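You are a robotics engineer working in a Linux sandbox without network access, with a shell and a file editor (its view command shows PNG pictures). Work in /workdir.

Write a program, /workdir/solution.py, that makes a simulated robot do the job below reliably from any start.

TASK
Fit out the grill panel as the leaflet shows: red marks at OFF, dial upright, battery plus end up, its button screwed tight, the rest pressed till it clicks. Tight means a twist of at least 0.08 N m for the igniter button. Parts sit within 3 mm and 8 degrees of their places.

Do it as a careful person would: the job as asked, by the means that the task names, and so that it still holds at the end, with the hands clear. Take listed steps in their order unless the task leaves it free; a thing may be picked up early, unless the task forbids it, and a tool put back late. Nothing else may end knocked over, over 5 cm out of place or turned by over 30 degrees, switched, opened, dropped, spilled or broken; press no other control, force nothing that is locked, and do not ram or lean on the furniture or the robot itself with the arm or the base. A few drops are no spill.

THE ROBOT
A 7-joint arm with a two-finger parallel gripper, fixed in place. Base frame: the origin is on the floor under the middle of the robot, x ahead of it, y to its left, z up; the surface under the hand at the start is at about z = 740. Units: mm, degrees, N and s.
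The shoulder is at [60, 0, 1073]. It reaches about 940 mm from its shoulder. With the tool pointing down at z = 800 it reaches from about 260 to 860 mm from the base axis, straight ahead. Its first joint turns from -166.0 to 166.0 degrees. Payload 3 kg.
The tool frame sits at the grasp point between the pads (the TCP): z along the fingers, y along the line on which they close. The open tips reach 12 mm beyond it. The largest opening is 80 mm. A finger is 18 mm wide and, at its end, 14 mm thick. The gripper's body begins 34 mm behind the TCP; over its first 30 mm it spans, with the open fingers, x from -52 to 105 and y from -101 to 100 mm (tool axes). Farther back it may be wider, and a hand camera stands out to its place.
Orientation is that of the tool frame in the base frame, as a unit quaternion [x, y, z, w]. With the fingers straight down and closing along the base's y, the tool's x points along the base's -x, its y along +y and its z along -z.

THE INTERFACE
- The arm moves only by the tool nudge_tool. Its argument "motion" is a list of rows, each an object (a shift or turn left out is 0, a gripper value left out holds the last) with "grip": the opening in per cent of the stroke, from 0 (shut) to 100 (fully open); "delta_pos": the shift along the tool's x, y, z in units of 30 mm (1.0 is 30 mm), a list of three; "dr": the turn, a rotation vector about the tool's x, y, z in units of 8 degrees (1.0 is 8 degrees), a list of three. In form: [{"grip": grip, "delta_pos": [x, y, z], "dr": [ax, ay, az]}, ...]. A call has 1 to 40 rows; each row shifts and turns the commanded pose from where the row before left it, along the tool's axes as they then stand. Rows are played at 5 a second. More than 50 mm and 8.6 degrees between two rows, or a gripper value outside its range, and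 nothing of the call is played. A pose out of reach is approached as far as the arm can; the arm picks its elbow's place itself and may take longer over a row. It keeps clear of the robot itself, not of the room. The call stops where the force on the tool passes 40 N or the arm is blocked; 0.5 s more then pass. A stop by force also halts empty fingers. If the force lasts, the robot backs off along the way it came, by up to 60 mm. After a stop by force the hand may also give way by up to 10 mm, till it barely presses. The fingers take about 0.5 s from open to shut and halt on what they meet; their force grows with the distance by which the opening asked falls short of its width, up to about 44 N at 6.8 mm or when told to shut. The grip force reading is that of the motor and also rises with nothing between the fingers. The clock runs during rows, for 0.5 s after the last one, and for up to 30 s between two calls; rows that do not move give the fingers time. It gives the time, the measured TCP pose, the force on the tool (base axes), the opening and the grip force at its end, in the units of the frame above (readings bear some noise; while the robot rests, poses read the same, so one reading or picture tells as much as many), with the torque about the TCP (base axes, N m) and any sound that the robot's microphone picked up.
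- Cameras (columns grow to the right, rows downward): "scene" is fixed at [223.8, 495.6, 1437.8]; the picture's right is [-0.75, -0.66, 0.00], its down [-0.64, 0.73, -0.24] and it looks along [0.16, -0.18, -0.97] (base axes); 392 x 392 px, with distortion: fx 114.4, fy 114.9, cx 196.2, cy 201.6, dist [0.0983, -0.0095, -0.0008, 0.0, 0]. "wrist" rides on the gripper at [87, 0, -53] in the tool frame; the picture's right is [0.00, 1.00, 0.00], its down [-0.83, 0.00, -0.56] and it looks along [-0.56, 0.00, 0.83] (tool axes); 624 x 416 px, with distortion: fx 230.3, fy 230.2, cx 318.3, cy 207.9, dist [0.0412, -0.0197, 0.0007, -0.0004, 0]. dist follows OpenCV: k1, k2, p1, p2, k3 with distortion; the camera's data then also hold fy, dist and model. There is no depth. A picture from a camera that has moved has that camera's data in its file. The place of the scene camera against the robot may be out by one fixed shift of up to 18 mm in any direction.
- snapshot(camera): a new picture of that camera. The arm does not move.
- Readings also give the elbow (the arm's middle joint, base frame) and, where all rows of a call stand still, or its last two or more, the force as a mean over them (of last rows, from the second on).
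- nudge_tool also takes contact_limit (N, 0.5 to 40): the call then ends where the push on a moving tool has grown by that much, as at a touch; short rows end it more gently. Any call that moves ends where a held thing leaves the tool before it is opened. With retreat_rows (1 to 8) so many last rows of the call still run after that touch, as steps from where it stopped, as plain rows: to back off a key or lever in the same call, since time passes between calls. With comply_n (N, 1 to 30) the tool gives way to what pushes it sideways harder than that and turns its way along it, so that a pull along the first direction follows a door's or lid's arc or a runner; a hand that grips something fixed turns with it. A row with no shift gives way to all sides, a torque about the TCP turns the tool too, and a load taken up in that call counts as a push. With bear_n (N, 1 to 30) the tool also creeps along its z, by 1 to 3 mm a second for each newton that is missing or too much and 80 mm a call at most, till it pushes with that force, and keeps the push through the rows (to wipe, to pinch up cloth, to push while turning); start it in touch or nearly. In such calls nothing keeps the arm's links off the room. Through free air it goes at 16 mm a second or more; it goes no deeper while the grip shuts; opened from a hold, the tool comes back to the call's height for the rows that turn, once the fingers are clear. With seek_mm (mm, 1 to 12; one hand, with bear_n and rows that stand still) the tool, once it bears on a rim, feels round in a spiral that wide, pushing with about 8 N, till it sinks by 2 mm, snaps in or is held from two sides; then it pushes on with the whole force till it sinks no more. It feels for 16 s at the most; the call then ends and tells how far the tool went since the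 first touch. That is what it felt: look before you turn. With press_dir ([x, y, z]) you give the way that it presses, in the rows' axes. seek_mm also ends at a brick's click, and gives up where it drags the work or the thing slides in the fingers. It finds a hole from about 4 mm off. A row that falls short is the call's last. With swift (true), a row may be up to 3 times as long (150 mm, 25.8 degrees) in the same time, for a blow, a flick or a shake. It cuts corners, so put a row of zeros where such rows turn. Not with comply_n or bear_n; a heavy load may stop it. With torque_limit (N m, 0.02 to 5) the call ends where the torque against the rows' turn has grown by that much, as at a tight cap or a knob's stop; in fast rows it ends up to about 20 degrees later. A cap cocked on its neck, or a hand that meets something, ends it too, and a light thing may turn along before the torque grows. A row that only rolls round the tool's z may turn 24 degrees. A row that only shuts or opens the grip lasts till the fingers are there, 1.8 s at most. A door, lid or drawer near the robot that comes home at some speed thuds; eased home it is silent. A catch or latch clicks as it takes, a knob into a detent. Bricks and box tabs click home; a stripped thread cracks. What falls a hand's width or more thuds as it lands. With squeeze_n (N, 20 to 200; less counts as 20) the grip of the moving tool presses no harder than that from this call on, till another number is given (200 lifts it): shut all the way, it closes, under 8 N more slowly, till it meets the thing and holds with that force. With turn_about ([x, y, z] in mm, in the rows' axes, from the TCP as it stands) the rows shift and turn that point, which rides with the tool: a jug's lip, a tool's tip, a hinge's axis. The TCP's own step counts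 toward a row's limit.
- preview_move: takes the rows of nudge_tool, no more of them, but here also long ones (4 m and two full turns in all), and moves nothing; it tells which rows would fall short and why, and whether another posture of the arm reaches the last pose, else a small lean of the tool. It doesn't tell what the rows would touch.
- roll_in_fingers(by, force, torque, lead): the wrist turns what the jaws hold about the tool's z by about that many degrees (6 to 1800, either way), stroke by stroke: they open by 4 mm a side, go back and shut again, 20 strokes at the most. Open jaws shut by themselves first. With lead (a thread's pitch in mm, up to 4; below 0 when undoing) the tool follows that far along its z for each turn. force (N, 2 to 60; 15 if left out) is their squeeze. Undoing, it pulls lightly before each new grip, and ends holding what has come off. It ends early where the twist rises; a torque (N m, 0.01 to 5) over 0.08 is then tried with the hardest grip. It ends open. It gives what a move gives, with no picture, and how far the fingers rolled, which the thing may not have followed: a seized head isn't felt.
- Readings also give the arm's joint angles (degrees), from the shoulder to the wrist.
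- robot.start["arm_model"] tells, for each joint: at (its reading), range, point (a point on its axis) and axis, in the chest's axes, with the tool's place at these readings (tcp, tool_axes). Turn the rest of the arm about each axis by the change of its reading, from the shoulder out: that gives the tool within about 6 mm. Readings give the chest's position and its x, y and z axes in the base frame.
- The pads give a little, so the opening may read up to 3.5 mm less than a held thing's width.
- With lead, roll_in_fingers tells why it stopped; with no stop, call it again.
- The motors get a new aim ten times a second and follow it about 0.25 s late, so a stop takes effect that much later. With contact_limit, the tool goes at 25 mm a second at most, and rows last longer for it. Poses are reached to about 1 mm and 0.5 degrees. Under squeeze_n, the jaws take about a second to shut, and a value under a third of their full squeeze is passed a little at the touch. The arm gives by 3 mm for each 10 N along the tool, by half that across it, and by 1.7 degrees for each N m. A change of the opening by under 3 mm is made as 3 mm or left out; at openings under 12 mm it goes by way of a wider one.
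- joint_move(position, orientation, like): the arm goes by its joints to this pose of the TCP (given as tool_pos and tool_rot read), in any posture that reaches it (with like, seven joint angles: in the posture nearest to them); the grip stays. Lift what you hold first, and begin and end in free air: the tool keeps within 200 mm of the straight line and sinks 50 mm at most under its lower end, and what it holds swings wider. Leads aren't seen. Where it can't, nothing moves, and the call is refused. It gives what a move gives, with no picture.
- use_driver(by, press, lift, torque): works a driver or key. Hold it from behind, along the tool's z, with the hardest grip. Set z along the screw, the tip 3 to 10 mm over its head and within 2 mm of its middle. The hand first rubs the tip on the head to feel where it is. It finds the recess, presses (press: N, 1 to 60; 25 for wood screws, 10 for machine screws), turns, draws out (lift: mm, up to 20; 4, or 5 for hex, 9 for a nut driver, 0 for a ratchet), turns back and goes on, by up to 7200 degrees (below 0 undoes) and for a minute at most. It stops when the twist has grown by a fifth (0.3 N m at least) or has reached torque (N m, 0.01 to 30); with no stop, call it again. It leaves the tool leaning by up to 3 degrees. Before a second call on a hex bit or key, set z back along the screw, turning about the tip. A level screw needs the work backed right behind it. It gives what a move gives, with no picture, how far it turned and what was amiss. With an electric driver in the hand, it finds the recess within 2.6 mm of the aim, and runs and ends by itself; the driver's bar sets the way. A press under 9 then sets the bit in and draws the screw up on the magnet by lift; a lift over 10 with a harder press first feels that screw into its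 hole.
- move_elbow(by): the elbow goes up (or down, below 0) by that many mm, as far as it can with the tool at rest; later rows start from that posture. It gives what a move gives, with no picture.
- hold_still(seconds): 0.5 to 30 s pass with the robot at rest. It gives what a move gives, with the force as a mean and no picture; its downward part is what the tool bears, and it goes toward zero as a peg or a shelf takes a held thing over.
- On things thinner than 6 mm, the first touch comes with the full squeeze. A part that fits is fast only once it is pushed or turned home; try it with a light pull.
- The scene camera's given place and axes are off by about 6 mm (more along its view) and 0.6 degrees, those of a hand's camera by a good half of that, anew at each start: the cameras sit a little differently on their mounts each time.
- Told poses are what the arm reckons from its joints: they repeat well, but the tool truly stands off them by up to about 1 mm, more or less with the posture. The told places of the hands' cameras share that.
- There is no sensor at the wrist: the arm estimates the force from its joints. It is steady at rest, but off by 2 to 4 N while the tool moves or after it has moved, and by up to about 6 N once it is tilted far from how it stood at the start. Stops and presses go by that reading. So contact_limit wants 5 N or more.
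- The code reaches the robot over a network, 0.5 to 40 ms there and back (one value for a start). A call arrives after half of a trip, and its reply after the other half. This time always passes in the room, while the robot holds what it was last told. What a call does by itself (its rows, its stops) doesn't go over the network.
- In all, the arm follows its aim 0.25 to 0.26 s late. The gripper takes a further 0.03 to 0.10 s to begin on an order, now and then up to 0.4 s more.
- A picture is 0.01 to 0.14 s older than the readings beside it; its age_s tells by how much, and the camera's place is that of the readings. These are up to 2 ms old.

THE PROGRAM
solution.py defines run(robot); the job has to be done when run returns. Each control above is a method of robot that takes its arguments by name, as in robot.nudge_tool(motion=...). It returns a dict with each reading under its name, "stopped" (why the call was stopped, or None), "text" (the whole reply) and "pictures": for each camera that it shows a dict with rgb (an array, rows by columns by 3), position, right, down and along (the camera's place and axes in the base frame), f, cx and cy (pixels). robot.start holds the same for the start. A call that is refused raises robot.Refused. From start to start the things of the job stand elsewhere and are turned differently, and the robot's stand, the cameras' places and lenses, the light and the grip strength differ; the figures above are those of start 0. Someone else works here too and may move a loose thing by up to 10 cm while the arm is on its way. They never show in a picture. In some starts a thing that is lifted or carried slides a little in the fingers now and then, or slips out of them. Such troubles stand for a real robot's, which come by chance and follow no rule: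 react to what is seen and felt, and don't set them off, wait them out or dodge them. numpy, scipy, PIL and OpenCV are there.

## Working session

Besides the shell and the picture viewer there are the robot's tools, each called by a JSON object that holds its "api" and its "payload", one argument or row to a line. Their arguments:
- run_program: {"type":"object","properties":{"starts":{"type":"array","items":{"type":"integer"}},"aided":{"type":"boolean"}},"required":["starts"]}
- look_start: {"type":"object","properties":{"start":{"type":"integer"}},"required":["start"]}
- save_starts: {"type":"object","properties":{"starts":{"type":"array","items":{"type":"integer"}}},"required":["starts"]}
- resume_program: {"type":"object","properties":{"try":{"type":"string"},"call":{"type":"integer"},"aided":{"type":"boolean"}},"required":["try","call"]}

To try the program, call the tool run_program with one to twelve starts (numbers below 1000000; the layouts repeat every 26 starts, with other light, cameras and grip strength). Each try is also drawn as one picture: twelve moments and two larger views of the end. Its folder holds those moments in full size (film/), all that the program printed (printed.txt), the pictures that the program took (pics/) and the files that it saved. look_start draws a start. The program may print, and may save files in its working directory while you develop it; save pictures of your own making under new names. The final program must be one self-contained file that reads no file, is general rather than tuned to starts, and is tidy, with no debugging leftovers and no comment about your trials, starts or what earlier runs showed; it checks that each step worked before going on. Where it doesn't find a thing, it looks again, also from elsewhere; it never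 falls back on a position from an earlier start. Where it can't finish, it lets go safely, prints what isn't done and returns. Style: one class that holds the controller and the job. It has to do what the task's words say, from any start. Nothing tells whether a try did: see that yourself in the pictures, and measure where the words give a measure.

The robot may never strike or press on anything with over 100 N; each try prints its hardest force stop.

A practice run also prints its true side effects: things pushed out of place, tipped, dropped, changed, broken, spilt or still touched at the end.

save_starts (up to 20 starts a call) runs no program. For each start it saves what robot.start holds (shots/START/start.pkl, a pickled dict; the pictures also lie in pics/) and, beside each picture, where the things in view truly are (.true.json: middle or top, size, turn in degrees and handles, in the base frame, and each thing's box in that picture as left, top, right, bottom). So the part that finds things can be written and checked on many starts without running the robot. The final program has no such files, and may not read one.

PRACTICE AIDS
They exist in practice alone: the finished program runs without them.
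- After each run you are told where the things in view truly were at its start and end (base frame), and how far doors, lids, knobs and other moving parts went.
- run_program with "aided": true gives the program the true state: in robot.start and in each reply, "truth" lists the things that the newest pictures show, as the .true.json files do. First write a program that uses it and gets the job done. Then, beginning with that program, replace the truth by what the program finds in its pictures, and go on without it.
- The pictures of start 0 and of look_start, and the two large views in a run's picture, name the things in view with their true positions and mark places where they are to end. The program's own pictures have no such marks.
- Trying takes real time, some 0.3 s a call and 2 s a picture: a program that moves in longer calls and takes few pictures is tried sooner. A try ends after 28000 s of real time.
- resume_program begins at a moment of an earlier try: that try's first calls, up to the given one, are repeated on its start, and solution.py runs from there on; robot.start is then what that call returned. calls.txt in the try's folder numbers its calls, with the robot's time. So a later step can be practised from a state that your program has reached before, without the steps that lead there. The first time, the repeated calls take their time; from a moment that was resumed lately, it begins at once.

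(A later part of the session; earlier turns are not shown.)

```bash
cd /workdir; python3 -c "
import json,pickle
for s in range(26):
    st=pickle.load(open(f'shots/{s}/start.pkl','rb'))
    print('START',s,st['tool_pos'],st['tool_rot'],st['chest position'],st['joint angles'])
    t=json.load(open(f'shots/{s}/pics/000_scene.true.json'))
    for x in t['things']:
        print('   ',x['name'],x.get('centre'),x['size'],x['yaw'],x['tilt'],x['foot_top_z'], {k:v for k,v in x.items() if k not in ('name','centre','size','yaw','tilt','foot_top_z','box')})
" | head -330
```

```text
START 0 [460.9, 101.9, 1017.7] [0.0, 1.0, 0.0, 0.001] [-0.0, 0.0, 1073.1] [13.1, -19.4, 1.2, 147.8, 0.4, 51.5, 13.9]
    knob bezel [278.0, 439.0, 747.0] [55.0, 55.0, 15.0] 169.0 0 [740.0, 755.0] {}
    knob bezel [122.0, 592.0, 747.0] [55.0, 55.0, 15.0] -31.0 0 [740.0, 755.0] {}
    knob bezel [354.0, 743.0, 747.0] [55.0, 55.0, 15.0] -119.0 0 [740.0, 755.0] {}
    burner knob [271.0, 708.0, 754.0] [38.0, 38.0, 28.0] 23.0 0 [740.0, 768.0] {}
    burner knob [264.0, 816.0, 754.0] [38.0, 38.0, 28.0] -124.0 0 [740.0, 768.0] {}
    burner knob [99.0, 750.0, 754.0] [38.0, 38.0, 28.0] -159.0 0 [740.0, 768.0] {}
    grill thermometer [679.0, 295.0, 763.0] [50.0, 50.0, 46.0] -96.0 0 [740.0, 786.0] {}
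    igniter housing [395.0, 361.0, 754.0] [31.0, 31.0, 52.0] -26.0 83 [736.0, 773.0] {}
    igniter button [760.0, 147.0, 754.0] [28.0, 28.0, 27.0] -99.0 0 [740.0, 767.0] {}
    blue rocker [535.0, 174.0, 751.0] [24.0, 31.0, 30.0] -117.0 81 [737.0, 766.0] {}
    red rocker [589.0, 258.0, 751.0] [24.0, 31.0, 30.0] 47.0 81 [737.0, 766.0] {}
START 1 [434.2, -251.4, 1049.8] [0.0, 1.0, 0.0, 0.0] [0.1, 0.1, 1072.9] [18.5, -23.6, -49.5, 137.8, -20.6, 59.8, -17.8]
    knob bezel [359.0, 175.0, 747.0] [55.0, 55.0, 15.0] 52.0 0 [740.0, 755.0] {}
    knob bezel [428.0, 86.0, 747.0] [55.0, 55.0, 15.0] 147.0 0 [740.0, 755.0] {}
    knob bezel [580.0, 267.0, 747.0] [55.0, 55.0, 15.0] -67.0 0 [740.0, 755.0] {}
    igniter battery [672.0, -433.0, 785.0] [14.0, 14.0, 50.0] -85.0 0 [760.0, 810.0] {}
    burner knob [669.0, 230.0, 754.0] [38.0, 38.0, 28.0] -14.0 0 [740.0, 768.0] {}
    burner knob [551.0, 183.0, 754.0] [38.0, 38.0, 28.0] -17.0 0 [740.0, 768.0] {}
    burner knob [477.0, 382.0, 754.0] [38.0, 38.0, 28.0] 17.0 0 [740.0, 768.0] {}
    grill thermometer [402.0, -452.0, 763.0] [50.0, 50.0, 46.0] 14.0 0 [740.0, 786.0] {}
    igniter housing [453.0, -296.0, 754.0] [31.0, 31.0, 52.0] -175.0 83 [736.0, 773.0] {}
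    igniter button [567.0, -429.0, 754.0] [28.0, 28.0, 27.0] -31.0 0 [740.0, 767.0] {}
    blue rocker [539.0, -344.0, 751.0] [24.0, 31.0, 30.0] 5.0 81 [737.0, 766.0] {}
    red rocker [472.0, -94.0, 751.0] [24.0, 31.0, 30.0] -82.0 81 [737.0, 766.0] {}
    parts block [668.0, -394.0, 759.0] [140.0, 50.0, 38.0] -85.0 0 [740.0, 778.0] {}
START 2 [492.2, 201.2, 1080.7] [0.0, 1.0, 0.001, 0.0] [-0.0, 0.1, 1073.1] [24.7, -12.5, 0.2, 131.2, 0.1, 61.3, 24.9]
    knob bezel [120.0, 568.0, 747.0] [55.0, 55.0, 15.0] -25.0 0 [740.0, 755.0] {}
    knob bezel [354.0, 502.0, 747.0] [55.0, 55.0, 15.0] -110.0 0 [740.0, 755.0] {}
    knob bezel [396.0, 739.0, 747.0] [55.0, 55.0, 15.0] -10.0 0 [740.0, 755.0] {}
    igniter battery [815.0, 315.0, 785.0] [14.0, 14.0, 50.0] -83.0 0 [760.0, 810.0] {}
    burner knob [249.0, 620.0, 754.0] [38.0, 38.0, 28.0] -145.0 0 [740.0, 768.0] {}
    burner knob [261.0, 684.0, 754.0] [38.0, 38.0, 28.0] -79.0 0 [740.0, 768.0] {}
    burner knob [276.0, 751.0, 754.0] [38.0, 38.0, 28.0] -69.0 0 [740.0, 768.0] {}
    grill thermometer [609.0, 58.0, 763.0] [50.0, 50.0, 46.0] 66.0 0 [740.0, 786.0] {}
    igniter housing [786.0, 168.0, 754.0] [31.0, 31.0, 52.0] 13.0 83 [736.0, 773.0] {}
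    igniter button [586.0, 204.0, 754.0] [28.0, 28.0, 27.0] -87.0 0 [740.0, 767.0] {}
    blue rocker [539.0, 278.0, 751.0] [24.0, 31.0, 30.0] 128.0 81 [737.0, 766.0] {}
    red rocker [466.0, 366.0, 751.0] [24.0, 31.0, 30.0] 41.0 81 [737.0, 766.0] {}
START 3 [446.9, 56.6, 1088.4] [0.0, 1.0, -0.001, 0.0] [0.1, 0.1, 1073.0] [8.0, -28.5, 0.3, 144.6, 0.1, 63.9, 8.2]
    knob bezel [267.0, 417.0, 747.0] [55.0, 55.0, 15.0] -143.0 0 [740.0, 755.0] {}
    knob bezel [239.0, 615.0, 747.0] [55.0, 55.0, 15.0] -5.0 0 [740.0, 755.0] {}
    knob bezel [265.0, 764.0, 747.0] [55.0, 55.0, 15.0] -165.0 0 [740.0, 755.0] {}
    igniter battery [745.0, 212.0, 785.0] [14.0, 14.0, 50.0] -17.0 0 [760.0, 810.0] {}
    burner knob [125.0, 586.0, 754.0] [38.0, 38.0, 28.0] -60.0 0 [740.0, 768.0] {}
    burner knob [118.0, 742.0, 754.0] [38.0, 38.0, 28.0] -147.0 0 [740.0, 768.0] {}
    burner knob [337.0, 698.0, 754.0] [38.0, 38.0, 28.0] 177.0 0 [740.0, 768.0] {}
    grill thermometer [699.0, 356.0, 763.0] [50.0, 50.0, 46.0] 96.0 0 [740.0, 786.0] {}
    igniter housing [681.0, 134.0, 754.0] [31.0, 31.0, 52.0] -46.0 83 [736.0, 773.0] {}
    igniter button [615.0, 22.0, 754.0] [28.0, 28.0, 27.0] -23.0 0 [740.0, 767.0] {}
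    blue rocker [531.0, 120.0, 751.0] [24.0, 31.0, 30.0] -179.0 81 [737.0, 766.0] {}
    red rocker [356.0, 431.0, 751.0] [24.0, 31.0, 30.0] -24.0 81 [737.0, 766.0] {}
START 4 [437.9, 187.9, 1013.4] [0.0, 1.0, 0.0, 0.0] [0.1, -0.1, 1073.0] [26.3, -17.4, 0.1, 146.6, 0.1, 50.8, 26.5]
    knob bezel [231.0, 491.0, 747.0] [55.0, 55.0, 15.0] -113.0 0 [740.0, 755.0] {}
    knob bezel [128.0, 695.0, 747.0] [55.0, 55.0, 15.0] -119.0 0 [740.0, 755.0] {}
    knob bezel [379.0, 773.0, 747.0] [55.0, 55.0, 15.0] 164.0 0 [740.0, 755.0] {}
    igniter battery [830.0, 208.0, 785.0] [14.0, 14.0, 50.0] -61.0 0 [760.0, 810.0] {}
    burner knob [267.0, 565.0, 754.0] [38.0, 38.0, 28.0] 80.0 0 [740.0, 768.0] {}
    burner knob [398.0, 431.0, 754.0] [38.0, 38.0, 28.0] 166.0 0 [740.0, 768.0] {}
    burner knob [308.0, 667.0, 754.0] [38.0, 38.0, 28.0] -65.0 0 [740.0, 768.0] {}
    grill thermometer [725.0, 376.0, 763.0] [50.0, 50.0, 46.0] 3.0 180 [740.0, 786.0] {}
    igniter housing [506.0, 299.0, 754.0] [31.0, 31.0, 52.0] 8.0 83 [736.0, 773.0] {}
    igniter button [704.0, 225.0, 754.0] [28.0, 28.0, 27.0] -71.0 0 [740.0, 767.0] {}
    blue rocker [463.0, 205.0, 751.0] [24.0, 31.0, 30.0] -123.0 81 [737.0, 766.0] {}
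    red rocker [422.0, 301.0, 751.0] [24.0, 31.0, 30.0] 73.0 81 [737.0, 766.0] {}
START 5 [438.1, 209.6, 1057.9] [0.001, 1.0, 0.001, 0.0] [-0.0, -0.1, 1072.9] [27.2, -19.1, 1.7, 141.1, 0.8, 57.8, 28.5]
    knob bezel [150.0, 613.0, 747.0] [55.0, 55.0, 15.0] -152.0 0 [740.0, 755.0] {}
    knob bezel [26.0, 790.0, 747.0] [55.0, 55.0, 15.0] -104.0 0 [740.0, 755.0] {}
    knob bezel [309.0, 833.0, 747.0] [55.0, 55.0, 15.0] 91.0 0 [740.0, 755.0] {}
    igniter battery [726.0, 315.0, 785.0] [14.0, 14.0, 50.0] -57.0 0 [760.0, 810.0] {}
    burner knob [131.0, 728.0, 754.0] [38.0, 38.0, 28.0] -104.0 0 [740.0, 768.0] {}
    burner knob [169.0, 832.0, 754.0] [38.0, 38.0, 28.0] -66.0 0 [740.0, 768.0] {}
    burner knob [298.0, 752.0, 754.0] [38.0, 38.0, 28.0] -37.0 0 [740.0, 768.0] {}
    grill thermometer [649.0, 420.0, 754.0] [50.0, 50.0, 46.0] 19.0 54 [713.0, 795.0] {}
    igniter housing [555.0, 236.0, 754.0] [31.0, 31.0, 52.0] -160.0 83 [736.0, 773.0] {}
    igniter button [550.0, 297.0, 754.0] [28.0, 28.0, 27.0] -50.0 0 [740.0, 767.0] {}
    blue rocker [573.0, 133.0, 751.0] [24.0, 31.0, 30.0] 2.0 81 [737.0, 766.0] {}
    red rocker [599.0, 81.0, 751.0] [24.0, 31.0, 30.0] 87.0 81 [737.0, 766.0] {}
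    parts block [704.0, 349.0, 759.0] [140.0, 50.0, 38.0] -57.0 0 [740.0, 778.0] {}
START 6 [341.9, -343.9, 1054.8] [0.0, 1.0, 0.0, 0.0] [0.1, 0.1, 1073.0] [8.9, -29.7, -55.1, 137.9, -27.2, 63.1, -29.3]
    knob bezel [454.0, 450.0, 747.0] [55.0, 55.0, 15.0] 66.0 0 [740.0, 755.0] {}
    knob bezel [497.0, 261.0, 747.0] [55.0, 55.0, 15.0] -89.0 0 [740.0, 755.0] {}
    knob bezel [671.0, 247.0, 747.0] [55.0, 55.0, 15.0] 145.0 0 [740.0, 755.0] {}
    igniter battery [682.0, -375.0, 785.0] [14.0, 14.0, 50.0] -90.0 0 [760.0, 810.0] {}
    burner knob [394.0, 301.0, 754.0] [38.0, 38.0, 28.0] 153.0 0 [740.0, 768.0] {}
    burner knob [453.0, 73.0, 754.0] [38.0, 38.0, 28.0] -150.0 0 [740.0, 768.0] {}
    burner knob [533.0, 365.0, 754.0] [38.0, 38.0, 28.0] -70.0 0 [740.0, 768.0] {}
    grill thermometer [320.0, -195.0, 763.0] [50.0, 50.0, 46.0] -96.0 0 [740.0, 786.0] {}
    igniter housing [642.0, -244.0, 766.0] [31.0, 31.0, 52.0] -107.0 0 [740.0, 792.0] {}
    igniter button [607.0, -437.0, 754.0] [28.0, 28.0, 27.0] -31.0 0 [740.0, 767.0] {}
    blue rocker [480.0, -205.0, 751.0] [24.0, 31.0, 30.0] 51.0 81 [737.0, 766.0] {}
    red rocker [491.0, -497.0, 751.0] [24.0, 31.0, 30.0] 16.0 81 [737.0, 766.0] {}
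START 7 [383.5, 169.2, 1074.7] [0.0, 1.0, 0.0, 0.0] [-0.0, -0.2, 1072.9] [25.5, -32.9, 1.9, 149.9, 1.2, 62.9, 26.6]
    knob bezel [355.0, 204.0, 747.0] [55.0, 55.0, 15.0] 105.0 0 [740.0, 755.0] {}
    knob bezel [483.0, 238.0, 747.0] [55.0, 55.0, 15.0] -36.0 0 [740.0, 755.0] {}
    knob bezel [620.0, 219.0, 747.0] [55.0, 55.0, 15.0] 38.0 0 [740.0, 755.0] {}
    igniter battery [682.0, -446.0, 785.0] [14.0, 14.0, 50.0] -90.0 0 [760.0, 810.0] {}
    burner knob [357.0, 322.0, 754.0] [38.0, 38.0, 28.0] -41.0 0 [740.0, 768.0] {}
    burner knob [481.0, 418.0, 754.0] [38.0, 38.0, 28.0] 102.0 0 [740.0, 768.0] {}
    burner knob [597.0, 364.0, 754.0] [38.0, 38.0, 28.0] -81.0 0 [740.0, 768.0] {}
    grill thermometer [606.0, -368.0, 763.0] [50.0, 50.0, 46.0] 56.0 0 [740.0, 786.0] {}
    igniter housing [457.0, -549.0, 754.0] [31.0, 31.0, 52.0] 176.0 83 [736.0, 773.0] {}
    igniter button [534.0, -494.0, 754.0] [28.0, 28.0, 27.0] 142.0 0 [740.0, 767.0] {}
    blue rocker [387.0, -194.0, 751.0] [24.0, 31.0, 30.0] 80.0 81 [737.0, 766.0] {}
    red rocker [469.0, -309.0, 751.0] [24.0, 31.0, 30.0] -13.0 81 [737.0, 766.0] {}
START 8 [389.1, 362.6, 1069.5] [0.0, 1.0, 0.0, 0.0] [-0.1, 0.2, 1073.1] [47.7, -9.7, 0.1, 129.9, 0.0, 59.7, 47.8]
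    knob bezel [469.0, 288.0, 747.0] [55.0, 55.0, 15.0] -35.0 0 [740.0, 755.0] {}
    knob bezel [335.0, 599.0, 747.0] [55.0, 55.0, 15.0] -148.0 0 [740.0, 755.0] {}
    knob bezel [430.0, 669.0, 747.0] [55.0, 55.0, 15.0] 119.0 0 [740.0, 755.0] {}
    igniter battery [886.0, 238.0, 785.0] [14.0, 14.0, 50.0] -56.0 0 [760.0, 810.0] {}
    burner knob [169.0, 515.0, 754.0] [38.0, 38.0, 28.0] 123.0 0 [740.0, 768.0] {}
    burner knob [345.0, 336.0, 754.0] [38.0, 38.0, 28.0] -83.0 0 [740.0, 768.0] {}
    burner knob [326.0, 732.0, 754.0] [38.0, 38.0, 28.0] 11.0 0 [740.0, 768.0] {}
    grill thermometer [541.0, 97.0, 763.0] [50.0, 50.0, 46.0] -91.0 0 [740.0, 786.0] {}
    igniter housing [738.0, -41.0, 754.0] [31.0, 31.0, 52.0] -161.0 83 [736.0, 773.0] {}
    igniter button [724.0, 94.0, 754.0] [28.0, 28.0, 27.0] -70.0 0 [740.0, 767.0] {}
    blue rocker [864.0, 82.0, 751.0] [24.0, 31.0, 30.0] -9.0 81 [737.0, 766.0] {}
    red rocker [462.0, 204.0, 751.0] [24.0, 31.0, 30.0] 150.0 81 [737.0, 766.0] {}
START 9 [383.4, 254.5, 1037.4] [0.0, 1.0, -0.001, -0.001] [0.0, 0.1, 1073.0] [37.7, -21.3, 0.5, 146.4, 0.2, 55.0, 38.0]
    knob bezel [312.0, 433.0, 747.0] [55.0, 55.0, 15.0] 129.0 0 [740.0, 755.0] {}
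    knob bezel [155.0, 507.0, 747.0] [55.0, 55.0, 15.0] 37.0 0 [740.0, 755.0] {}
    knob bezel [217.0, 748.0, 747.0] [55.0, 55.0, 15.0] -71.0 0 [740.0, 755.0] {}
    igniter battery [781.0, 279.0, 785.0] [14.0, 14.0, 50.0] -28.0 0 [760.0, 810.0] {}
    burner knob [201.0, 631.0, 754.0] [38.0, 38.0, 28.0] 151.0 0 [740.0, 768.0] {}
    burner knob [102.0, 770.0, 754.0] [38.0, 38.0, 28.0] 20.0 0 [740.0, 768.0] {}
    burner knob [370.0, 691.0, 754.0] [38.0, 38.0, 28.0] 59.0 0 [740.0, 768.0] {}
    grill thermometer [756.0, 343.0, 754.0] [50.0, 50.0, 46.0] 102.0 54 [713.0, 795.0] {}
    igniter housing [312.0, 308.0, 754.0] [31.0, 31.0, 52.0] 155.0 83 [736.0, 773.0] {}
    igniter button [661.0, 141.0, 754.0] [28.0, 28.0, 27.0] 87.0 0 [740.0, 767.0] {}
    blue rocker [457.0, 198.0, 751.0] [24.0, 31.0, 30.0] 42.0 81 [737.0, 766.0] {}
    red rocker [624.0, 224.0, 751.0] [24.0, 31.0, 30.0] -60.0 81 [737.0, 766.0] {}
START 10 [340.4, 345.3, 1109.8] [0.0, 1.0, 0.0, 0.0] [-0.2, 0.0, 1073.1] [50.3, -19.4, 0.6, 133.5, 0.2, 65.9, 50.8]
    knob bezel [158.0, 735.0, 747.0] [55.0, 55.0, 15.0] -162.0 0 [740.0, 755.0] {}
    knob bezel [202.0, 555.0, 747.0] [55.0, 55.0, 15.0] 43.0 0 [740.0, 755.0] {}
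    knob bezel [361.0, 791.0, 747.0] [55.0, 55.0, 15.0] -107.0 0 [740.0, 755.0] {}
    igniter battery [778.0, 257.0, 785.0] [14.0, 14.0, 50.0] -76.0 0 [760.0, 810.0] {}
    burner knob [142.0, 835.0, 754.0] [38.0, 38.0, 28.0] 94.0 0 [740.0, 768.0] {}
    burner knob [278.0, 796.0, 754.0] [38.0, 38.0, 28.0] 10.0 0 [740.0, 768.0] {}
    burner knob [43.0, 628.0, 754.0] [38.0, 38.0, 28.0] 34.0 0 [740.0, 768.0] {}
    grill thermometer [439.0, 256.0, 763.0] [50.0, 50.0, 46.0] -22.0 0 [740.0, 786.0] {}
    igniter housing [668.0, 423.0, 754.0] [31.0, 31.0, 52.0] 33.0 83 [736.0, 773.0] {}
    igniter button [629.0, 221.0, 754.0] [28.0, 28.0, 27.0] -29.0 0 [740.0, 767.0] {}
    blue rocker [452.0, 342.0, 751.0] [24.0, 31.0, 30.0] -150.0 81 [737.0, 766.0] {}
    red rocker [664.0, 317.0, 751.0] [24.0, 31.0, 30.0] -75.0 81 [737.0, 766.0] {}
START 11 [377.3, 148.4, 1085.9] [0.0, 1.0, 0.0, 0.001] [0.0, 0.0, 1073.0] [24.6, -36.5, 0.4, 150.9, 0.2, 65.6, 24.8]
    knob bezel [436.0, 109.0, 747.0] [55.0, 55.0, 15.0] -19.0 0 [740.0, 755.0] {}
    knob bezel [618.0, 337.0, 747.0] [55.0, 55.0, 15.0] -55.0 0 [740.0, 755.0] {}
    knob bezel [748.0, 311.0, 747.0] [55.0, 55.0, 15.0] -164.0 0 [740.0, 755.0] {}
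    igniter battery [623.0, -393.0, 785.0] [14.0, 14.0, 50.0] -119.0 0 [760.0, 810.0] {}
    burner knob [509.0, 458.0, 754.0] [38.0, 38.0, 28.0] -36.0 0 [740.0, 768.0] {}
    burner knob [495.0, 353.0, 754.0] [38.0, 38.0, 28.0] -36.0 0 [740.0, 768.0] {}
    burner knob [605.0, 447.0, 754.0] [38.0, 38.0, 28.0] -97.0 0 [740.0, 768.0] {}
    grill thermometer [406.0, -82.0, 763.0] [50.0, 50.0, 46.0] -30.0 0 [740.0, 786.0] {}
    igniter housing [492.0, -253.0, 754.0] [31.0, 31.0, 52.0] 140.0 83 [736.0, 773.0] {}
    igniter button [663.0, -222.0, 754.0] [28.0, 28.0, 27.0] -99.0 0 [740.0, 767.0] {}
    blue rocker [490.0, 5.0, 751.0] [24.0, 31.0, 30.0] -152.0 81 [737.0, 766.0] {}
    red rocker [732.0, -208.0, 751.0] [24.0, 31.0, 30.0] -62.0 81 [737.0, 766.0] {}
START 12 [400.5, 92.8, 1107.1] [0.001, 1.0, 0.0, 0.001] [0.1, 0.2, 1073.1] [14.2, -36.8, 1.0, 147.9, 0.6, 68.8, 14.8]
    knob bezel [311.0, 360.0, 747.0] [55.0, 55.0, 15.0] -117.0 0 [740.0, 755.0] {}
    knob bezel [285.0, 688.0, 747.0] [55.0, 55.0, 15.0] -80.0 0 [740.0, 755.0] {}
    knob bezel [375.0, 732.0, 747.0] [55.0, 55.0, 15.0] 95.0 0 [740.0, 755.0] {}
    igniter battery [760.0, 311.0, 785.0] [14.0, 14.0, 50.0] -12.0 0 [760.0, 810.0] {}
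    burner knob [32.0, 697.0, 754.0] [38.0, 38.0, 28.0] -104.0 0 [740.0, 768.0] {}
    burner knob [136.0, 617.0, 754.0] [38.0, 38.0, 28.0] 8.0 0 [740.0, 768.0] {}
    burner knob [172.0, 738.0, 754.0] [38.0, 38.0, 28.0] -150.0 0 [740.0, 768.0] {}
    grill thermometer [795.0, 367.0, 763.0] [50.0, 50.0, 46.0] -74.0 0 [740.0, 786.0] {}
    igniter housing [646.0, 236.0, 754.0] [31.0, 31.0, 52.0] 114.0 83 [736.0, 773.0] {}
    igniter button [619.0, 130.0, 754.0] [28.0, 28.0, 27.0] -13.0 0 [740.0, 767.0] {}
    blue rocker [778.0, 124.0, 751.0] [24.0, 31.0, 30.0] 171.0 81 [737.0, 766.0] {}
    red rocker [414.0, 287.0, 751.0] [24.0, 31.0, 30.0] 142.0 81 [737.0, 766.0] {}
START 13 [184.2, -353.8, 1111.7] [0.001, 1.0, 0.001, 0.0] [-0.0, -0.1, 1073.0] [-69.3, -32.5, -1.2, 144.1, -0.7, 68.4, -69.9]
    knob bezel [622.0, -206.0, 747.0] [55.0, 55.0, 15.0] 74.0 0 [740.0, 755.0] {}
    knob bezel [752.0, -222.0, 747.0] [55.0, 55.0, 15.0] -38.0 0 [740.0, 755.0] {}
    knob bezel [453.0, -231.0, 747.0] [55.0, 55.0, 15.0] -144.0 0 [740.0, 755.0] {}
    igniter battery [254.0, -723.0, 785.0] [14.0, 14.0, 50.0] -161.0 0 [760.0, 810.0] {}
    burner knob [724.0, -347.0, 754.0] [38.0, 38.0, 28.0] 51.0 0 [740.0, 768.0] {}
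    burner knob [760.0, -51.0, 754.0] [38.0, 38.0, 28.0] -80.0 0 [740.0, 768.0] {}
    burner knob [819.0, -343.0, 754.0] [38.0, 38.0, 28.0] 89.0 0 [740.0, 768.0] {}
    grill thermometer [143.0, -546.0, 763.0] [50.0, 50.0, 46.0] 80.0 0 [740.0, 786.0] {}
    igniter housing [247.0, -566.0, 754.0] [31.0, 31.0, 52.0] -103.0 83 [736.0, 773.0] {}
    igniter button [86.0, -615.0, 754.0] [28.0, 28.0, 27.0] -153.0 0 [740.0, 767.0] {}
    blue rocker [315.0, -363.0, 751.0] [24.0, 31.0, 30.0] 49.0 81 [737.0, 766.0] {}
    red rocker [248.0, -807.0, 751.0] [24.0, 31.0, 30.0] 56.0 81 [737.0, 766.0] {}
START 14 [359.5, 386.3, 1061.5] [0.0, 1.0, 0.0, 0.0] [0.0, -0.1, 1073.0] [52.1, -9.3, 0.1, 130.7, 0.0, 58.7, 52.2]
    knob bezel [407.0, 309.0, 747.0] [55.0, 55.0, 15.0] -132.0 0 [740.0, 755.0] {}
    knob bezel [319.0, 594.0, 747.0] [55.0, 55.0, 15.0] 8.0 0 [740.0, 755.0] {}
    knob bezel [254.0, 413.0, 747.0] [55.0, 55.0, 15.0] -119.0 0 [740.0, 755.0] {}
    igniter battery [838.0, 180.0, 785.0] [14.0, 14.0, 50.0] -27.0 0 [760.0, 810.0] {}
    burner knob [156.0, 680.0, 754.0] [38.0, 38.0, 28.0] -173.0 0 [740.0, 768.0] {}
    burner knob [416.0, 626.0, 754.0] [38.0, 38.0, 28.0] -159.0 0 [740.0, 768.0] {}
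    burner knob [155.0, 499.0, 754.0] [38.0, 38.0, 28.0] 138.0 0 [740.0, 768.0] {}
    grill thermometer [773.0, 300.0, 763.0] [50.0, 50.0, 46.0] -167.0 0 [740.0, 786.0] {}
    igniter housing [627.0, 124.0, 754.0] [31.0, 31.0, 52.0] 0.0 83 [736.0, 773.0] {}
    igniter button [686.0, 68.0, 754.0] [28.0, 28.0, 27.0] 99.0 0 [740.0, 767.0] {}
    blue rocker [832.0, 82.0, 751.0] [24.0, 31.0, 30.0] 43.0 81 [737.0, 766.0] {}
    red rocker [458.0, 228.0, 751.0] [24.0, 31.0, 30.0] 100.0 81 [737.0, 766.0] {}
    leaflet [687.0, 587.0, 873.0] [420.0, 193.0, 265.0] -45.0 0 [740.0, 1005.0] {}
START 15 [423.9, -236.1, 1010.7] [-0.001, 1.0, 0.0, 0.001] [0.1, 0.1, 1073.2] [13.2, -21.3, -45.5, 144.2, -19.0, 52.6, -18.5]
    knob bezel [477.0, -152.0, 747.0] [55.0, 55.0, 15.0] 90.0 0 [740.0, 755.0] {}
    knob bezel [547.0, 205.0, 747.0] [55.0, 55.0, 15.0] -89.0 0 [740.0, 755.0] {}
    knob bezel [689.0, 255.0, 747.0] [55.0, 55.0, 15.0] -129.0 0 [740.0, 755.0] {}
    burner knob [465.0, 174.0, 754.0] [38.0, 38.0, 28.0] -116.0 0 [740.0, 768.0] {}
    burner knob [376.0, -91.0, 754.0] [38.0, 38.0, 28.0] 168.0 0 [740.0, 768.0] {}
    burner knob [705.0, 113.0, 754.0] [38.0, 38.0, 28.0] 105.0 0 [740.0, 768.0] {}
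    grill thermometer [782.0, -413.0, 765.0] [50.0, 50.0, 46.0] 88.0 90 [730.0, 800.0] {}
    igniter housing [356.0, -219.0, 754.0] [31.0, 31.0, 52.0] 131.0 83 [736.0, 773.0] {}
    igniter button [447.0, -526.0, 754.0] [28.0, 28.0, 27.0] -103.0 0 [740.0, 767.0] {}
    blue rocker [609.0, -380.0, 751.0] [24.0, 31.0, 30.0] -13.0 81 [737.0, 766.0] {}
    red rocker [522.0, -387.0, 751.0] [24.0, 31.0, 30.0] -83.0 81 [737.0, 766.0] {}
    parts block [723.0, -438.0, 759.0] [140.0, 50.0, 38.0] -95.0 0 [740.0, 778.0] {}
START 16 [401.4, -272.1, 1080.2] [0.001, 1.0, 0.0, -0.001] [-0.0, 0.0, 1072.9] [9.5, -27.5, -43.8, 137.3, -20.7, 65.0, -21.6]
    knob bezel [456.0, 384.0, 747.0] [55.0, 55.0, 15.0] -133.0 0 [740.0, 755.0] {}
    knob bezel [344.0, 93.0, 747.0] [55.0, 55.0, 15.0] 70.0 0 [740.0, 755.0] {}
    knob bezel [397.0, 273.0, 747.0] [55.0, 55.0, 15.0] 179.0 0 [740.0, 755.0] {}
    igniter battery [622.0, -365.0, 785.0] [14.0, 14.0, 50.0] -112.0 0 [760.0, 810.0] {}
    burner knob [694.0, 327.0, 754.0] [38.0, 38.0, 28.0] 33.0 0 [740.0, 768.0] {}
    burner knob [607.0, 366.0, 754.0] [38.0, 38.0, 28.0] -144.0 0 [740.0, 768.0] {}
    burner knob [538.0, 336.0, 754.0] [38.0, 38.0, 28.0] 52.0 0 [740.0, 768.0] {}
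    grill thermometer [680.0, -232.0, 763.0] [50.0, 50.0, 46.0] 37.0 0 [740.0, 786.0] {}
    igniter housing [510.0, -303.0, 754.0] [31.0, 31.0, 52.0] 150.0 83 [736.0, 773.0] {}
    igniter button [538.0, -417.0, 754.0] [28.0, 28.0, 27.0] -100.0 0 [740.0, 767.0] {}
    blue rocker [315.0, -85.0, 751.0] [24.0, 31.0, 30.0] -174.0 81 [737.0, 766.0] {}
    red rocker [432.0, -265.0, 751.0] [24.0, 31.0, 30.0] -158.0 81 [737.0, 766.0] {}
    parts block [636.0, -328.0, 759.0] [140.0, 50.0, 38.0] -112.0 0 [740.0, 778.0] {}
START 17 [425.8, -278.8, 1040.5] [0.0, 1.0, 0.001, 0.0] [-0.1, -0.0, 1072.8] [15.5, -20.5, -50.5, 137.2, -18.6, 57.6, -23.0]
    knob bezel [494.0, 431.0, 747.0] [55.0, 55.0, 15.0] 150.0 0 [740.0, 755.0] {}
    knob bezel [422.0, 262.0, 747.0] [55.0, 55.0, 15.0] -37.0 0 [740.0, 755.0] {}
    knob bezel [515.0, 536.0, 747.0] [55.0, 55.0, 15.0] 64.0 0 [740.0, 755.0] {}
    igniter battery [665.0, -300.0, 785.0] [14.0, 14.0, 50.0] -93.0 0 [760.0, 810.0] {}
    burner knob [596.0, 350.0, 754.0] [38.0, 38.0, 28.0] 106.0 0 [740.0, 768.0] {}
    burner knob [610.0, 470.0, 754.0] [38.0, 38.0, 28.0] -142.0 0 [740.0, 768.0] {}
    burner knob [357.0, 388.0, 754.0] [38.0, 38.0, 28.0] 179.0 0 [740.0, 768.0] {}
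    grill thermometer [447.0, -386.0, 763.0] [50.0, 50.0, 46.0] 121.0 0 [740.0, 786.0] {}
    igniter housing [534.0, -218.0, 754.0] [31.0, 31.0, 52.0] -31.0 83 [736.0, 773.0] {}
    igniter button [327.0, -289.0, 754.0] [28.0, 28.0, 27.0] -53.0 0 [740.0, 767.0] {}
    blue rocker [581.0, -332.0, 751.0] [24.0, 31.0, 30.0] -20.0 81 [737.0, 766.0] {}
    red rocker [441.0, -117.0, 751.0] [24.0, 31.0, 30.0] -34.0 81 [737.0, 766.0] {}
    parts block [667.0, -260.0, 759.0] [140.0, 50.0, 38.0] -93.0 0 [740.0, 778.0] {}
START 18 [353.2, 332.5, 1107.9] [0.0, 1.0, 0.0, 0.0] [-0.1, -0.1, 1072.9] [48.1, -19.6, 0.4, 134.0, 0.1, 65.6, 48.4]
    knob bezel [346.0, 359.0, 747.0] [55.0, 55.0, 15.0] -60.0 0 [740.0, 755.0] {}
    knob bezel [697.0, 314.0, 747.0] [55.0, 55.0, 15.0] -45.0 0 [740.0, 755.0] {}
    knob bezel [371.0, 254.0, 747.0] [55.0, 55.0, 15.0] -141.0 0 [740.0, 755.0] {}
    igniter battery [702.0, -324.0, 785.0] [14.0, 14.0, 50.0] -81.0 0 [760.0, 810.0] {}
    burner knob [581.0, 418.0, 754.0] [38.0, 38.0, 28.0] 7.0 0 [740.0, 768.0] {}
    burner knob [426.0, 523.0, 754.0] [38.0, 38.0, 28.0] 104.0 0 [740.0, 768.0] {}
    burner knob [598.0, 332.0, 754.0] [38.0, 38.0, 28.0] -12.0 0 [740.0, 768.0] {}
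    grill thermometer [732.0, -184.0, 765.0] [50.0, 50.0, 46.0] 162.0 90 [737.0, 793.0] {}
    igniter housing [395.0, -268.0, 754.0] [31.0, 31.0, 52.0] 12.0 83 [736.0, 773.0] {}
    igniter button [514.0, -375.0, 754.0] [28.0, 28.0, 27.0] -94.0 0 [740.0, 767.0] {}
    blue rocker [644.0, -371.0, 751.0] [24.0, 31.0, 30.0] -25.0 81 [737.0, 766.0] {}
START 19 [399.4, 275.1, 1105.6] [0.001, 1.0, 0.0, 0.0] [0.0, 0.0, 1073.1] [36.7, -20.7, 2.1, 135.4, 0.8, 65.3, 38.4]
    knob bezel [146.0, 393.0, 747.0] [55.0, 55.0, 15.0] -60.0 0 [740.0, 755.0] {}
    knob bezel [214.0, 701.0, 747.0] [55.0, 55.0, 15.0] 160.0 0 [740.0, 755.0] {}
    knob bezel [321.0, 803.0, 747.0] [55.0, 55.0, 15.0] 74.0 0 [740.0, 755.0] {}
    igniter battery [727.0, 351.0, 785.0] [14.0, 14.0, 50.0] -40.0 0 [760.0, 810.0] {}
    burner knob [40.0, 561.0, 754.0] [38.0, 38.0, 28.0] -167.0 0 [740.0, 768.0] {}
    burner knob [83.0, 637.0, 754.0] [38.0, 38.0, 28.0] -164.0 0 [740.0, 768.0] {}
    burner knob [218.0, 823.0, 754.0] [38.0, 38.0, 28.0] -27.0 0 [740.0, 768.0] {}
    grill thermometer [576.0, 312.0, 763.0] [50.0, 50.0, 46.0] -84.0 0 [740.0, 786.0] {}
    igniter housing [400.0, 368.0, 754.0] [31.0, 31.0, 52.0] -57.0 83 [736.0, 773.0] {}
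    igniter button [652.0, 164.0, 754.0] [28.0, 28.0, 27.0] -97.0 0 [740.0, 767.0] {}
    blue rocker [449.0, 246.0, 751.0] [24.0, 31.0, 30.0] 46.0 81 [737.0, 766.0] {}
    red rocker [711.0, 230.0, 751.0] [24.0, 31.0, 30.0] -84.0 81 [737.0, 766.0] {}
START 20 [373.2, -306.9, 1069.1] [0.0, 1.0, 0.001, 0.001] [-0.1, -0.1, 1073.0] [7.3, -28.1, -47.6, 138.0, -22.8, 63.7, -26.2]
    knob bezel [851.0, -40.0, 747.0] [55.0, 55.0, 15.0] 83.0 0 [740.0, 755.0] {}
    knob bezel [523.0, -224.0, 747.0] [55.0, 55.0, 15.0] 32.0 0 [740.0, 755.0] {}
    knob bezel [862.0, -179.0, 747.0] [55.0, 55.0, 15.0] -57.0 0 [740.0, 755.0] {}
    igniter battery [393.0, -695.0, 785.0] [14.0, 14.0, 50.0] -140.0 0 [760.0, 810.0] {}
    burner knob [616.0, -6.0, 754.0] [38.0, 38.0, 28.0] -67.0 0 [740.0, 768.0] {}
    burner knob [578.0, -111.0, 754.0] [38.0, 38.0, 28.0] 113.0 0 [740.0, 768.0] {}
    burner knob [782.0, -261.0, 754.0] [38.0, 38.0, 28.0] 155.0 0 [740.0, 768.0] {}
    grill thermometer [216.0, -493.0, 763.0] [50.0, 50.0, 46.0] 27.0 0 [740.0, 786.0] {}
    igniter housing [385.0, -344.0, 754.0] [31.0, 31.0, 52.0] -49.0 83 [736.0, 773.0] {}
    igniter button [414.0, -561.0, 754.0] [28.0, 28.0, 27.0] 56.0 0 [740.0, 767.0] {}
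    blue rocker [427.0, -255.0, 751.0] [24.0, 31.0, 30.0] 149.0 81 [737.0, 766.0] {}
    red rocker [286.0, -554.0, 751.0] [24.0, 31.0, 30.0] 136.0 81 [737.0, 766.0] {}
START 21 [453.7, 282.9, 1056.1] [0.001, 1.0, 0.0, 0.0] [0.1, 0.2, 1073.0] [35.7, -9.7, 0.0, 132.0, 0.0, 57.8, 35.8]
    knob bezel [234.0, 522.0, 747.0] [55.0, 55.0, 15.0] -78.0 0 [740.0, 755.0] {}
    knob bezel [330.0, 380.0, 747.0] [55.0, 55.0, 15.0] 14.0 0 [740.0, 755.0] {}
    knob bezel [210.0, 640.0, 747.0] [55.0, 55.0, 15.0] -65.0 0 [740.0, 755.0] {}
    igniter battery [839.0, 143.0, 785.0] [14.0, 14.0, 50.0] -71.0 0 [760.0, 810.0] {}
    burner knob [154.0, 734.0, 754.0] [38.0, 38.0, 28.0] 119.0 0 [740.0, 768.0] {}
    burner knob [257.0, 726.0, 754.0] [38.0, 38.0, 28.0] -106.0 0 [740.0, 768.0] {}
    burner knob [315.0, 579.0, 754.0] [38.0, 38.0, 28.0] 81.0 0 [740.0, 768.0] {}
    grill thermometer [828.0, 271.0, 754.0] [50.0, 50.0, 46.0] 12.0 54 [717.0, 791.0] {}
    igniter housing [650.0, 175.0, 754.0] [31.0, 31.0, 52.0] -64.0 83 [736.0, 773.0] {}
    igniter button [718.0, 110.0, 754.0] [28.0, 28.0, 27.0] 165.0 0 [740.0, 767.0] {}
    blue rocker [533.0, 234.0, 751.0] [24.0, 31.0, 30.0] 114.0 81 [737.0, 766.0] {}
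    red rocker [581.0, 134.0, 751.0] [24.0, 31.0, 30.0] 140.0 81 [737.0, 766.0] {}
    leaflet [688.0, 587.0, 873.0] [420.0, 193.0, 265.0] -45.0 0 [740.0, 1005.0] {}
START 22 [123.0, 507.5, 1086.1] [0.0, 1.0, 0.0, 0.0] [0.1, 0.0, 1072.8] [75.9, -6.8, 6.9, 124.1, 0.9, 62.7, 82.2]
    knob bezel [188.0, 634.0, 747.0] [55.0, 55.0, 15.0] -131.0 0 [740.0, 755.0] {}
    knob bezel [129.0, 472.0, 747.0] [55.0, 55.0, 15.0] 38.0 0 [740.0, 755.0] {}
    knob bezel [362.0, 411.0, 747.0] [55.0, 55.0, 15.0] -70.0 0 [740.0, 755.0] {}
    igniter battery [746.0, 304.0, 785.0] [14.0, 14.0, 50.0] -44.0 0 [760.0, 810.0] {}
    burner knob [62.0, 707.0, 754.0] [38.0, 38.0, 28.0] -4.0 0 [740.0, 768.0] {}
    burner knob [302.0, 674.0, 754.0] [38.0, 38.0, 28.0] -63.0 0 [740.0, 768.0] {}
    burner knob [207.0, 740.0, 754.0] [38.0, 38.0, 28.0] 93.0 0 [740.0, 768.0] {}
    grill thermometer [781.0, 189.0, 763.0] [50.0, 50.0, 46.0] -158.0 0 [740.0, 786.0] {}
    igniter housing [478.0, 129.0, 754.0] [31.0, 31.0, 52.0] -59.0 83 [736.0, 773.0] {}
    igniter button [657.0, 148.0, 754.0] [28.0, 28.0, 27.0] 90.0 0 [740.0, 767.0] {}
    blue rocker [554.0, 28.0, 751.0] [24.0, 31.0, 30.0] -170.0 81 [737.0, 766.0] {}
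    red rocker [404.0, 337.0, 751.0] [24.0, 31.0, 30.0] -63.0 81 [737.0, 766.0] {}
START 23 [502.6, -161.8, 1064.2] [0.001, 1.0, 0.0, 0.0] [-0.2, -0.1, 1073.1] [10.5, -14.4, -29.2, 133.6, -8.1, 59.3, -13.7]
    knob bezel [532.0, 249.0, 747.0] [55.0, 55.0, 15.0] -126.0 0 [740.0, 755.0] {}
    knob bezel [402.0, 21.0, 747.0] [55.0, 55.0, 15.0] 177.0 0 [740.0, 755.0] {}
    knob bezel [658.0, 161.0, 747.0] [55.0, 55.0, 15.0] -144.0 0 [740.0, 755.0] {}
    igniter battery [639.0, -416.0, 785.0] [14.0, 14.0, 50.0] -102.0 0 [760.0, 810.0] {}
    burner knob [426.0, 280.0, 754.0] [38.0, 38.0, 28.0] -45.0 0 [740.0, 768.0] {}
    burner knob [339.0, 112.0, 754.0] [38.0, 38.0, 28.0] 26.0 0 [740.0, 768.0] {}
    burner knob [473.0, 316.0, 754.0] [38.0, 38.0, 28.0] 39.0 0 [740.0, 768.0] {}
    grill thermometer [489.0, -453.0, 763.0] [50.0, 50.0, 46.0] -60.0 0 [740.0, 786.0] {}
    igniter housing [441.0, -77.0, 754.0] [31.0, 31.0, 52.0] 58.0 83 [736.0, 773.0] {}
    igniter button [540.0, -560.0, 754.0] [28.0, 28.0, 27.0] 91.0 0 [740.0, 767.0] {}
    blue rocker [380.0, -129.0, 751.0] [24.0, 31.0, 30.0] -98.0 81 [737.0, 766.0] {}
    red rocker [421.0, -215.0, 751.0] [24.0, 31.0, 30.0] 168.0 81 [737.0, 766.0] {}
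    parts block [647.0, -377.0, 759.0] [140.0, 50.0, 38.0] -102.0 0 [740.0, 778.0] {}
    leaflet [831.0, -71.0, 873.0] [420.0, 193.0, 265.0] -90.0 0 [740.0, 1005.0] {}
START 24 [52.4, 548.5, 1099.5] [0.0, 1.0, 0.001, -0.001] [0.0, -0.1, 1073.0] [89.0, -1.1, 1.7, 115.5, 0.1, 65.4, 90.6]
    knob bezel [138.0, 725.0, 747.0] [55.0, 55.0, 15.0] -24.0 0 [740.0, 755.0] {}
    knob bezel [239.0, 470.0, 747.0] [55.0, 55.0, 15.0] 38.0 0 [740.0, 755.0] {}
    knob bezel [232.0, 661.0, 747.0] [55.0, 55.0, 15.0] -178.0 0 [740.0, 755.0] {}
    igniter battery [840.0, 296.0, 785.0] [14.0, 14.0, 50.0] -55.0 0 [760.0, 810.0] {}
    burner knob [61.0, 764.0, 754.0] [38.0, 38.0, 28.0] 104.0 0 [740.0, 768.0] {}
    burner knob [476.0, 395.0, 754.0] [38.0, 38.0, 28.0] 159.0 0 [740.0, 768.0] {}
    burner knob [260.0, 751.0, 754.0] [38.0, 38.0, 28.0] -94.0 0 [740.0, 768.0] {}
    grill thermometer [683.0, 272.0, 763.0] [50.0, 50.0, 46.0] 109.0 0 [740.0, 786.0] {}
    igniter housing [509.0, 159.0, 754.0] [31.0, 31.0, 52.0] 107.0 83 [736.0, 773.0] {}
    igniter button [716.0, 185.0, 754.0] [28.0, 28.0, 27.0] -102.0 0 [740.0, 767.0] {}
    blue rocker [633.0, 198.0, 751.0] [24.0, 31.0, 30.0] -168.0 81 [737.0, 766.0] {}
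```

```bash
mkdir -p /workdir/dev; cd /workdir; cat > dev/lib0.py <<'EOF'
import numpy as np, pickle, time
from scipy.spatial.transform import Rotation as Rot

def unit(v):
    v=np.asarray(v,float); return v/np.linalg.norm(v)

def down(yaw, pitch=0.0):
    """tool pointing down; camera side is opposite to heading yaw; pitch>0 swings the fingers toward heading"""
    R0=np.array([[-1,0,0],[0,1,0],[0,0,-1.]])
    return Rot.from_euler('z',yaw,degrees=True).as_matrix()@Rot.from_euler('y',-pitch,degrees=True).as_matrix()@R0

class Arm:
    def __init__(s,robot):
        s.r=robot; s.last=robot.start; s.n=0; s.log=[]
    @property
    def p(s): return np.array(s.last['tool_pos'],float)
    @property
    def R(s): return Rot.from_quat(s.last['tool_rot']).as_matrix()
    def rows(s,p0,R0,p1,R1,step=45,ang=8,grip=None):
        rv=Rot.from_matrix(R0.T@R1).as_rotvec()
        n=max(1,int(np.ceil(max(np.linalg.norm(p1-p0)/step,np.degrees(np.linalg.norm(rv))/ang))))
        out=[];R=R0
        for i in range(n):
            d=R.T@((p1-p0)/n)
            row={'delta_pos':(d/30).tolist(),'dr':(np.degrees(rv/n)/8).tolist()}
            if grip is not None: row['grip']=grip
            out.append(row)
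            R=R@Rot.from_rotvec(rv/n).as_matrix()
        return out
    def go(s,p,R=None,step=45,ang=8,grip=None,**kw):
        R=s.R if R is None else R
        rows=s.rows(s.p,s.R,np.array(p,float),R,step,ang,grip)
        for i in range(0,len(rows),40):
            s.last=s.r.nudge_tool(motion=rows[i:i+40],**kw)
        e=s.p-p
        print('go',np.round(p,1),'err',np.round(e,2),round(np.degrees(Rot.from_matrix(s.R.T@R).magnitude()),2),s.last['stopped'],s.last['force'],s.last['joint angles'],s.last['time'])
        return s.last
    def grip(s,g,**kw):
        s.last=s.r.nudge_tool(motion=[{'grip':g}],**kw); print('grip',s.last['grip_width'],s.last['grip_force']); return s.last
    def snap(s,name=None,cam='wrist'):
        r=s.r.snapshot(camera=cam)
        pic=r['pictures'][cam]
        d=dict(pic); d['tool_pos']=s.last['tool_pos']; d['tool_rot']=s.last['tool_rot']; d['truth']=r.get('truth')
        s.n+=1
        pickle.dump(d,open(f'{name or "s%03d"%s.n}.pkl','wb'))
        return d
    def look(s,target,dist,yaw,elev,name=None):
        """camera at dist from target, looking with heading yaw, elev degrees below horizontal"""
        R=down(yaw,55.7-elev)
        along=R@np.array([-0.5637,0,0.826])
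        c=np.array(target,float)-along*dist
        s.go(c-R@np.array([87,0,-53.]),R)
        return s.snap(name)
EOF
cat > dev/mk.sh <<'EOF'
#!/bin/bash
cat /workdir/dev/lib0.py $1 > /workdir/solution.py
EOF
chmod +x dev/mk.sh
cat > dev/e1.py <<'EOF'
def run(robot):
    a=Arm(robot)
    print(robot.start['truth'])
    a.go([450,-70,1074],down(0))
    print(a.last['text'], a.last.keys())
    a.snap()
    a.look([830,-70,873],330,0,40)
    a.look([850,30,940],180,0,35)
    a.look([850,-170,940],180,0,35)
    a.look([800,-170,830],200,0,45)
    a.look([800,30,830],200,0,45)
    a.go([500,-70,1000],down(0))
    a.look([580,-70,780],330,0,90)
    a.look([580,-170,780],200,0,80)
    a.look([580,30,780],200,0,80)
    r=a.snap(cam='scene')
    print(r['truth'])
EOF
dev/mk.sh dev/e1.py
```

```text
(no output)
```

{"api": "run_program", "payload": {
  "starts": [23],
  "aided": true
}}

```text
start 23: the program ran to its end; ended at 16 s after 20 calls; force stops 0; side effects: none; picture: runs/004_start23/film.png
truly, at the start (base frame, mm): knob bezel middle [532.0, 249.0, 747.0], turned -126.0 degrees; knob bezel middle [402.0, 21.0, 747.0], turned 177.0 degrees; knob bezel middle [658.0, 161.0, 747.0], turned -144.0 degrees; igniter battery middle [639.0, -416.0, 785.0], turned -102.0 degrees; burner knob middle [426.0, 280.0, 754.0], turned -45.0 degrees; burner knob middle [339.0, 112.0, 754.0], turned 26.0 degrees; burner knob middle [473.0, 316.0, 754.0], turned 39.0 degrees; grill thermometer middle [489.0, -453.0, 763.0], turned -60.0 degrees; igniter housing middle [441.0, -77.0, 754.0], turned 58.0 degrees; igniter button middle [540.0, -560.0, 754.0], turned 91.0 degrees; blue rocker middle [380.0, -129.0, 751.0], turned -98.0 degrees; red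 rocker middle [421.0, -215.0, 751.0], turned 168.0 degrees; parts block middle [647.0, -377.0, 759.0], turned -102.0 degrees; leaflet middle [831.0, -71.0, 873.0], turned -90.0 degrees
truly, at the end (base frame, mm): knob bezel middle [532.0, 249.0, 747.0], turned -126.0 degrees; knob bezel middle [402.0, 21.0, 747.0], turned 177.0 degrees; knob bezel middle [658.0, 161.0, 747.0], turned -144.0 degrees; burner knob middle [426.0, 280.0, 754.0], turned -45.0 degrees; burner knob middle [339.0, 112.0, 754.0], turned 26.0 degrees; burner knob middle [473.0, 316.0, 754.0], turned 39.0 degrees; grill thermometer middle [489.0, -453.0, 763.0], turned -60.0 degrees; igniter housing middle [441.0, -77.0, 754.0], turned 58.0 degrees; igniter button middle [540.0, -560.0, 754.0], turned 91.0 degrees; blue rocker middle [380.0, -129.0, 751.0], turned -98.0 degrees; red rocker middle [421.0, -215.0, 751.0], turned 168.0 degrees; leaflet middle [831.0, -71.0, 873.0], turned -90.0 degrees; parts block middle [647.0, -377.0, 759.0], turned -102.0 degrees
6.0, 17.0, 42.3, -24.6] 7.1
go [753.9  30.  935.5] err [ 1.42  0.2  -1.37] 0.37 None [-3.4, -0.8, 0.3] [18.6, 30.5, -17.9, 101.2, 12.8, 39.6, -4.9] 8.6
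go [ 500  -70 1000] err [-0.6 -0.3 -0.3] 0.38 None [-1.0, 2.0, -1.4] [15.3, -13.4, -24.3, 143.7, -7.4, 48.5, -3.6] 10.5
go [ 621.9  -70.  1017.2] err [-0.14 -0.5   0.9 ] 0.3 None [-2.4, 1.5, 0.9] [13.8, 31.0, -25.3, 83.9, 5.9, 101.9, -12.8] 12.1
go [ 602.7 -170.   892.9] err [ 0.59  0.1  -0.45] 0.22 None [-2.7, 0.6, -1.4] [7.6, 32.4, -26.2, 101.6, 6.8, 72.7, -21.3] 13.4
go [602.7  30.  892.9] err [-0.21 -0.9  -0.55] 0.17 None [-3.3, 2.2, -0.7] [21.5, 27.5, -20.7, 107.2, 10.3, 71.7, -4.3] 15.7
[{'name': 'knob bezel', 'centre': [532.0, 249.0, 747.0], 'size': [55.0, 55.0, 15.0], 'yaw': -126.0, 'tilt': 0, 'foot_top_z': [740.0, 755.0]}, {'name': 'knob bezel', 'centre': [402.0, 21.0, 747.0], 'size': [55.0, 55.0, 15.0], 'yaw': 177.0, 'tilt': 0, 'foot_top_z': [740.0, 755.0]}, {'name': 'knob bezel', 'centre': [658.0, 161.0, 747.0], 'size': [55.0, 55.0, 15.0], 'yaw': -144.0, 'tilt': 0, 'foot_top_z': [740.0, 755.0]}, {'name': 'burner knob', 'centre': [426.0, 280.0, 754.0], 'size': [38.0, 38.0, 28.0], 'yaw': -45.0, 'tilt': 0, 'foot_top_z': [740.0, 768.0]}, {'name': 'burner knob', 'centre': [339.0, 112.0, 754.0], 'size': [38.0, 38.0, 28.0], 'yaw': 26.0, 'tilt': 0, 'foot_top_z': [740.0, 768.0]}, {'name': 'burner knob', 'centre': [473.0, 316.0, 754.0], 'size': [38.0, 38.0, 28.0], 'yaw': 39.0, 'tilt': 0, 'foot_top_z': [740.0, 768.0]}, {'name': 'grill thermometer', 'centre': [489.0, -453.0, 763.0], 'size': [50.0, 50.0, 46.0], 'yaw': -60.0, 'tilt': 0, 'foot_top_z': [740.0, 786.0]}, {'name': 'igniter housing', 'centre': [441.0, -77.0, 754.0], 'size': [31.0, 31.0, 52.0], 'yaw': 58.0, 'tilt': 83, 'foot_top_z': [736.0, 773.0]}, {'name': 'igniter button', 'centre': [540.0, -560.0, 754.0], 'size': [28.0, 28.0, 27.0], 'yaw': 91.0, 'tilt': 0, 'foot_top_z': [740.0, 767.0]}, {'name': 'blue rocker',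 'centre': [380.0, -129.0, 751.0], 'size': [24.0, 31.0, 30.0], 'yaw': -98.0, 'tilt': 81, 'foot_top_z': [737.0, 766.0]}, {'name': 'red rocker', 'centre': [421.0, -215.0, 751.0], 'size': [24.0, 31.0, 30.0], 'yaw': 168.0, 'tilt': 81, 'foot_top_z': [737.0, 766.0]}, {'name': 'leaflet', 'centre': [831.0, -71.0, 873.0], 'size': [420.0, 193.0, 265.0], 'yaw': -90.0, 'tilt': 0, 'foot_top_z': [740.0, 1005.0]}, {'name': 'parts block', 'centre': [647.0, -377.0, 759.0], 'size': [140.0, 50.0, 38.0], 'yaw': -102.0, 'tilt': 0, 'foot_top_z': [740.0, 778.0]}]
```

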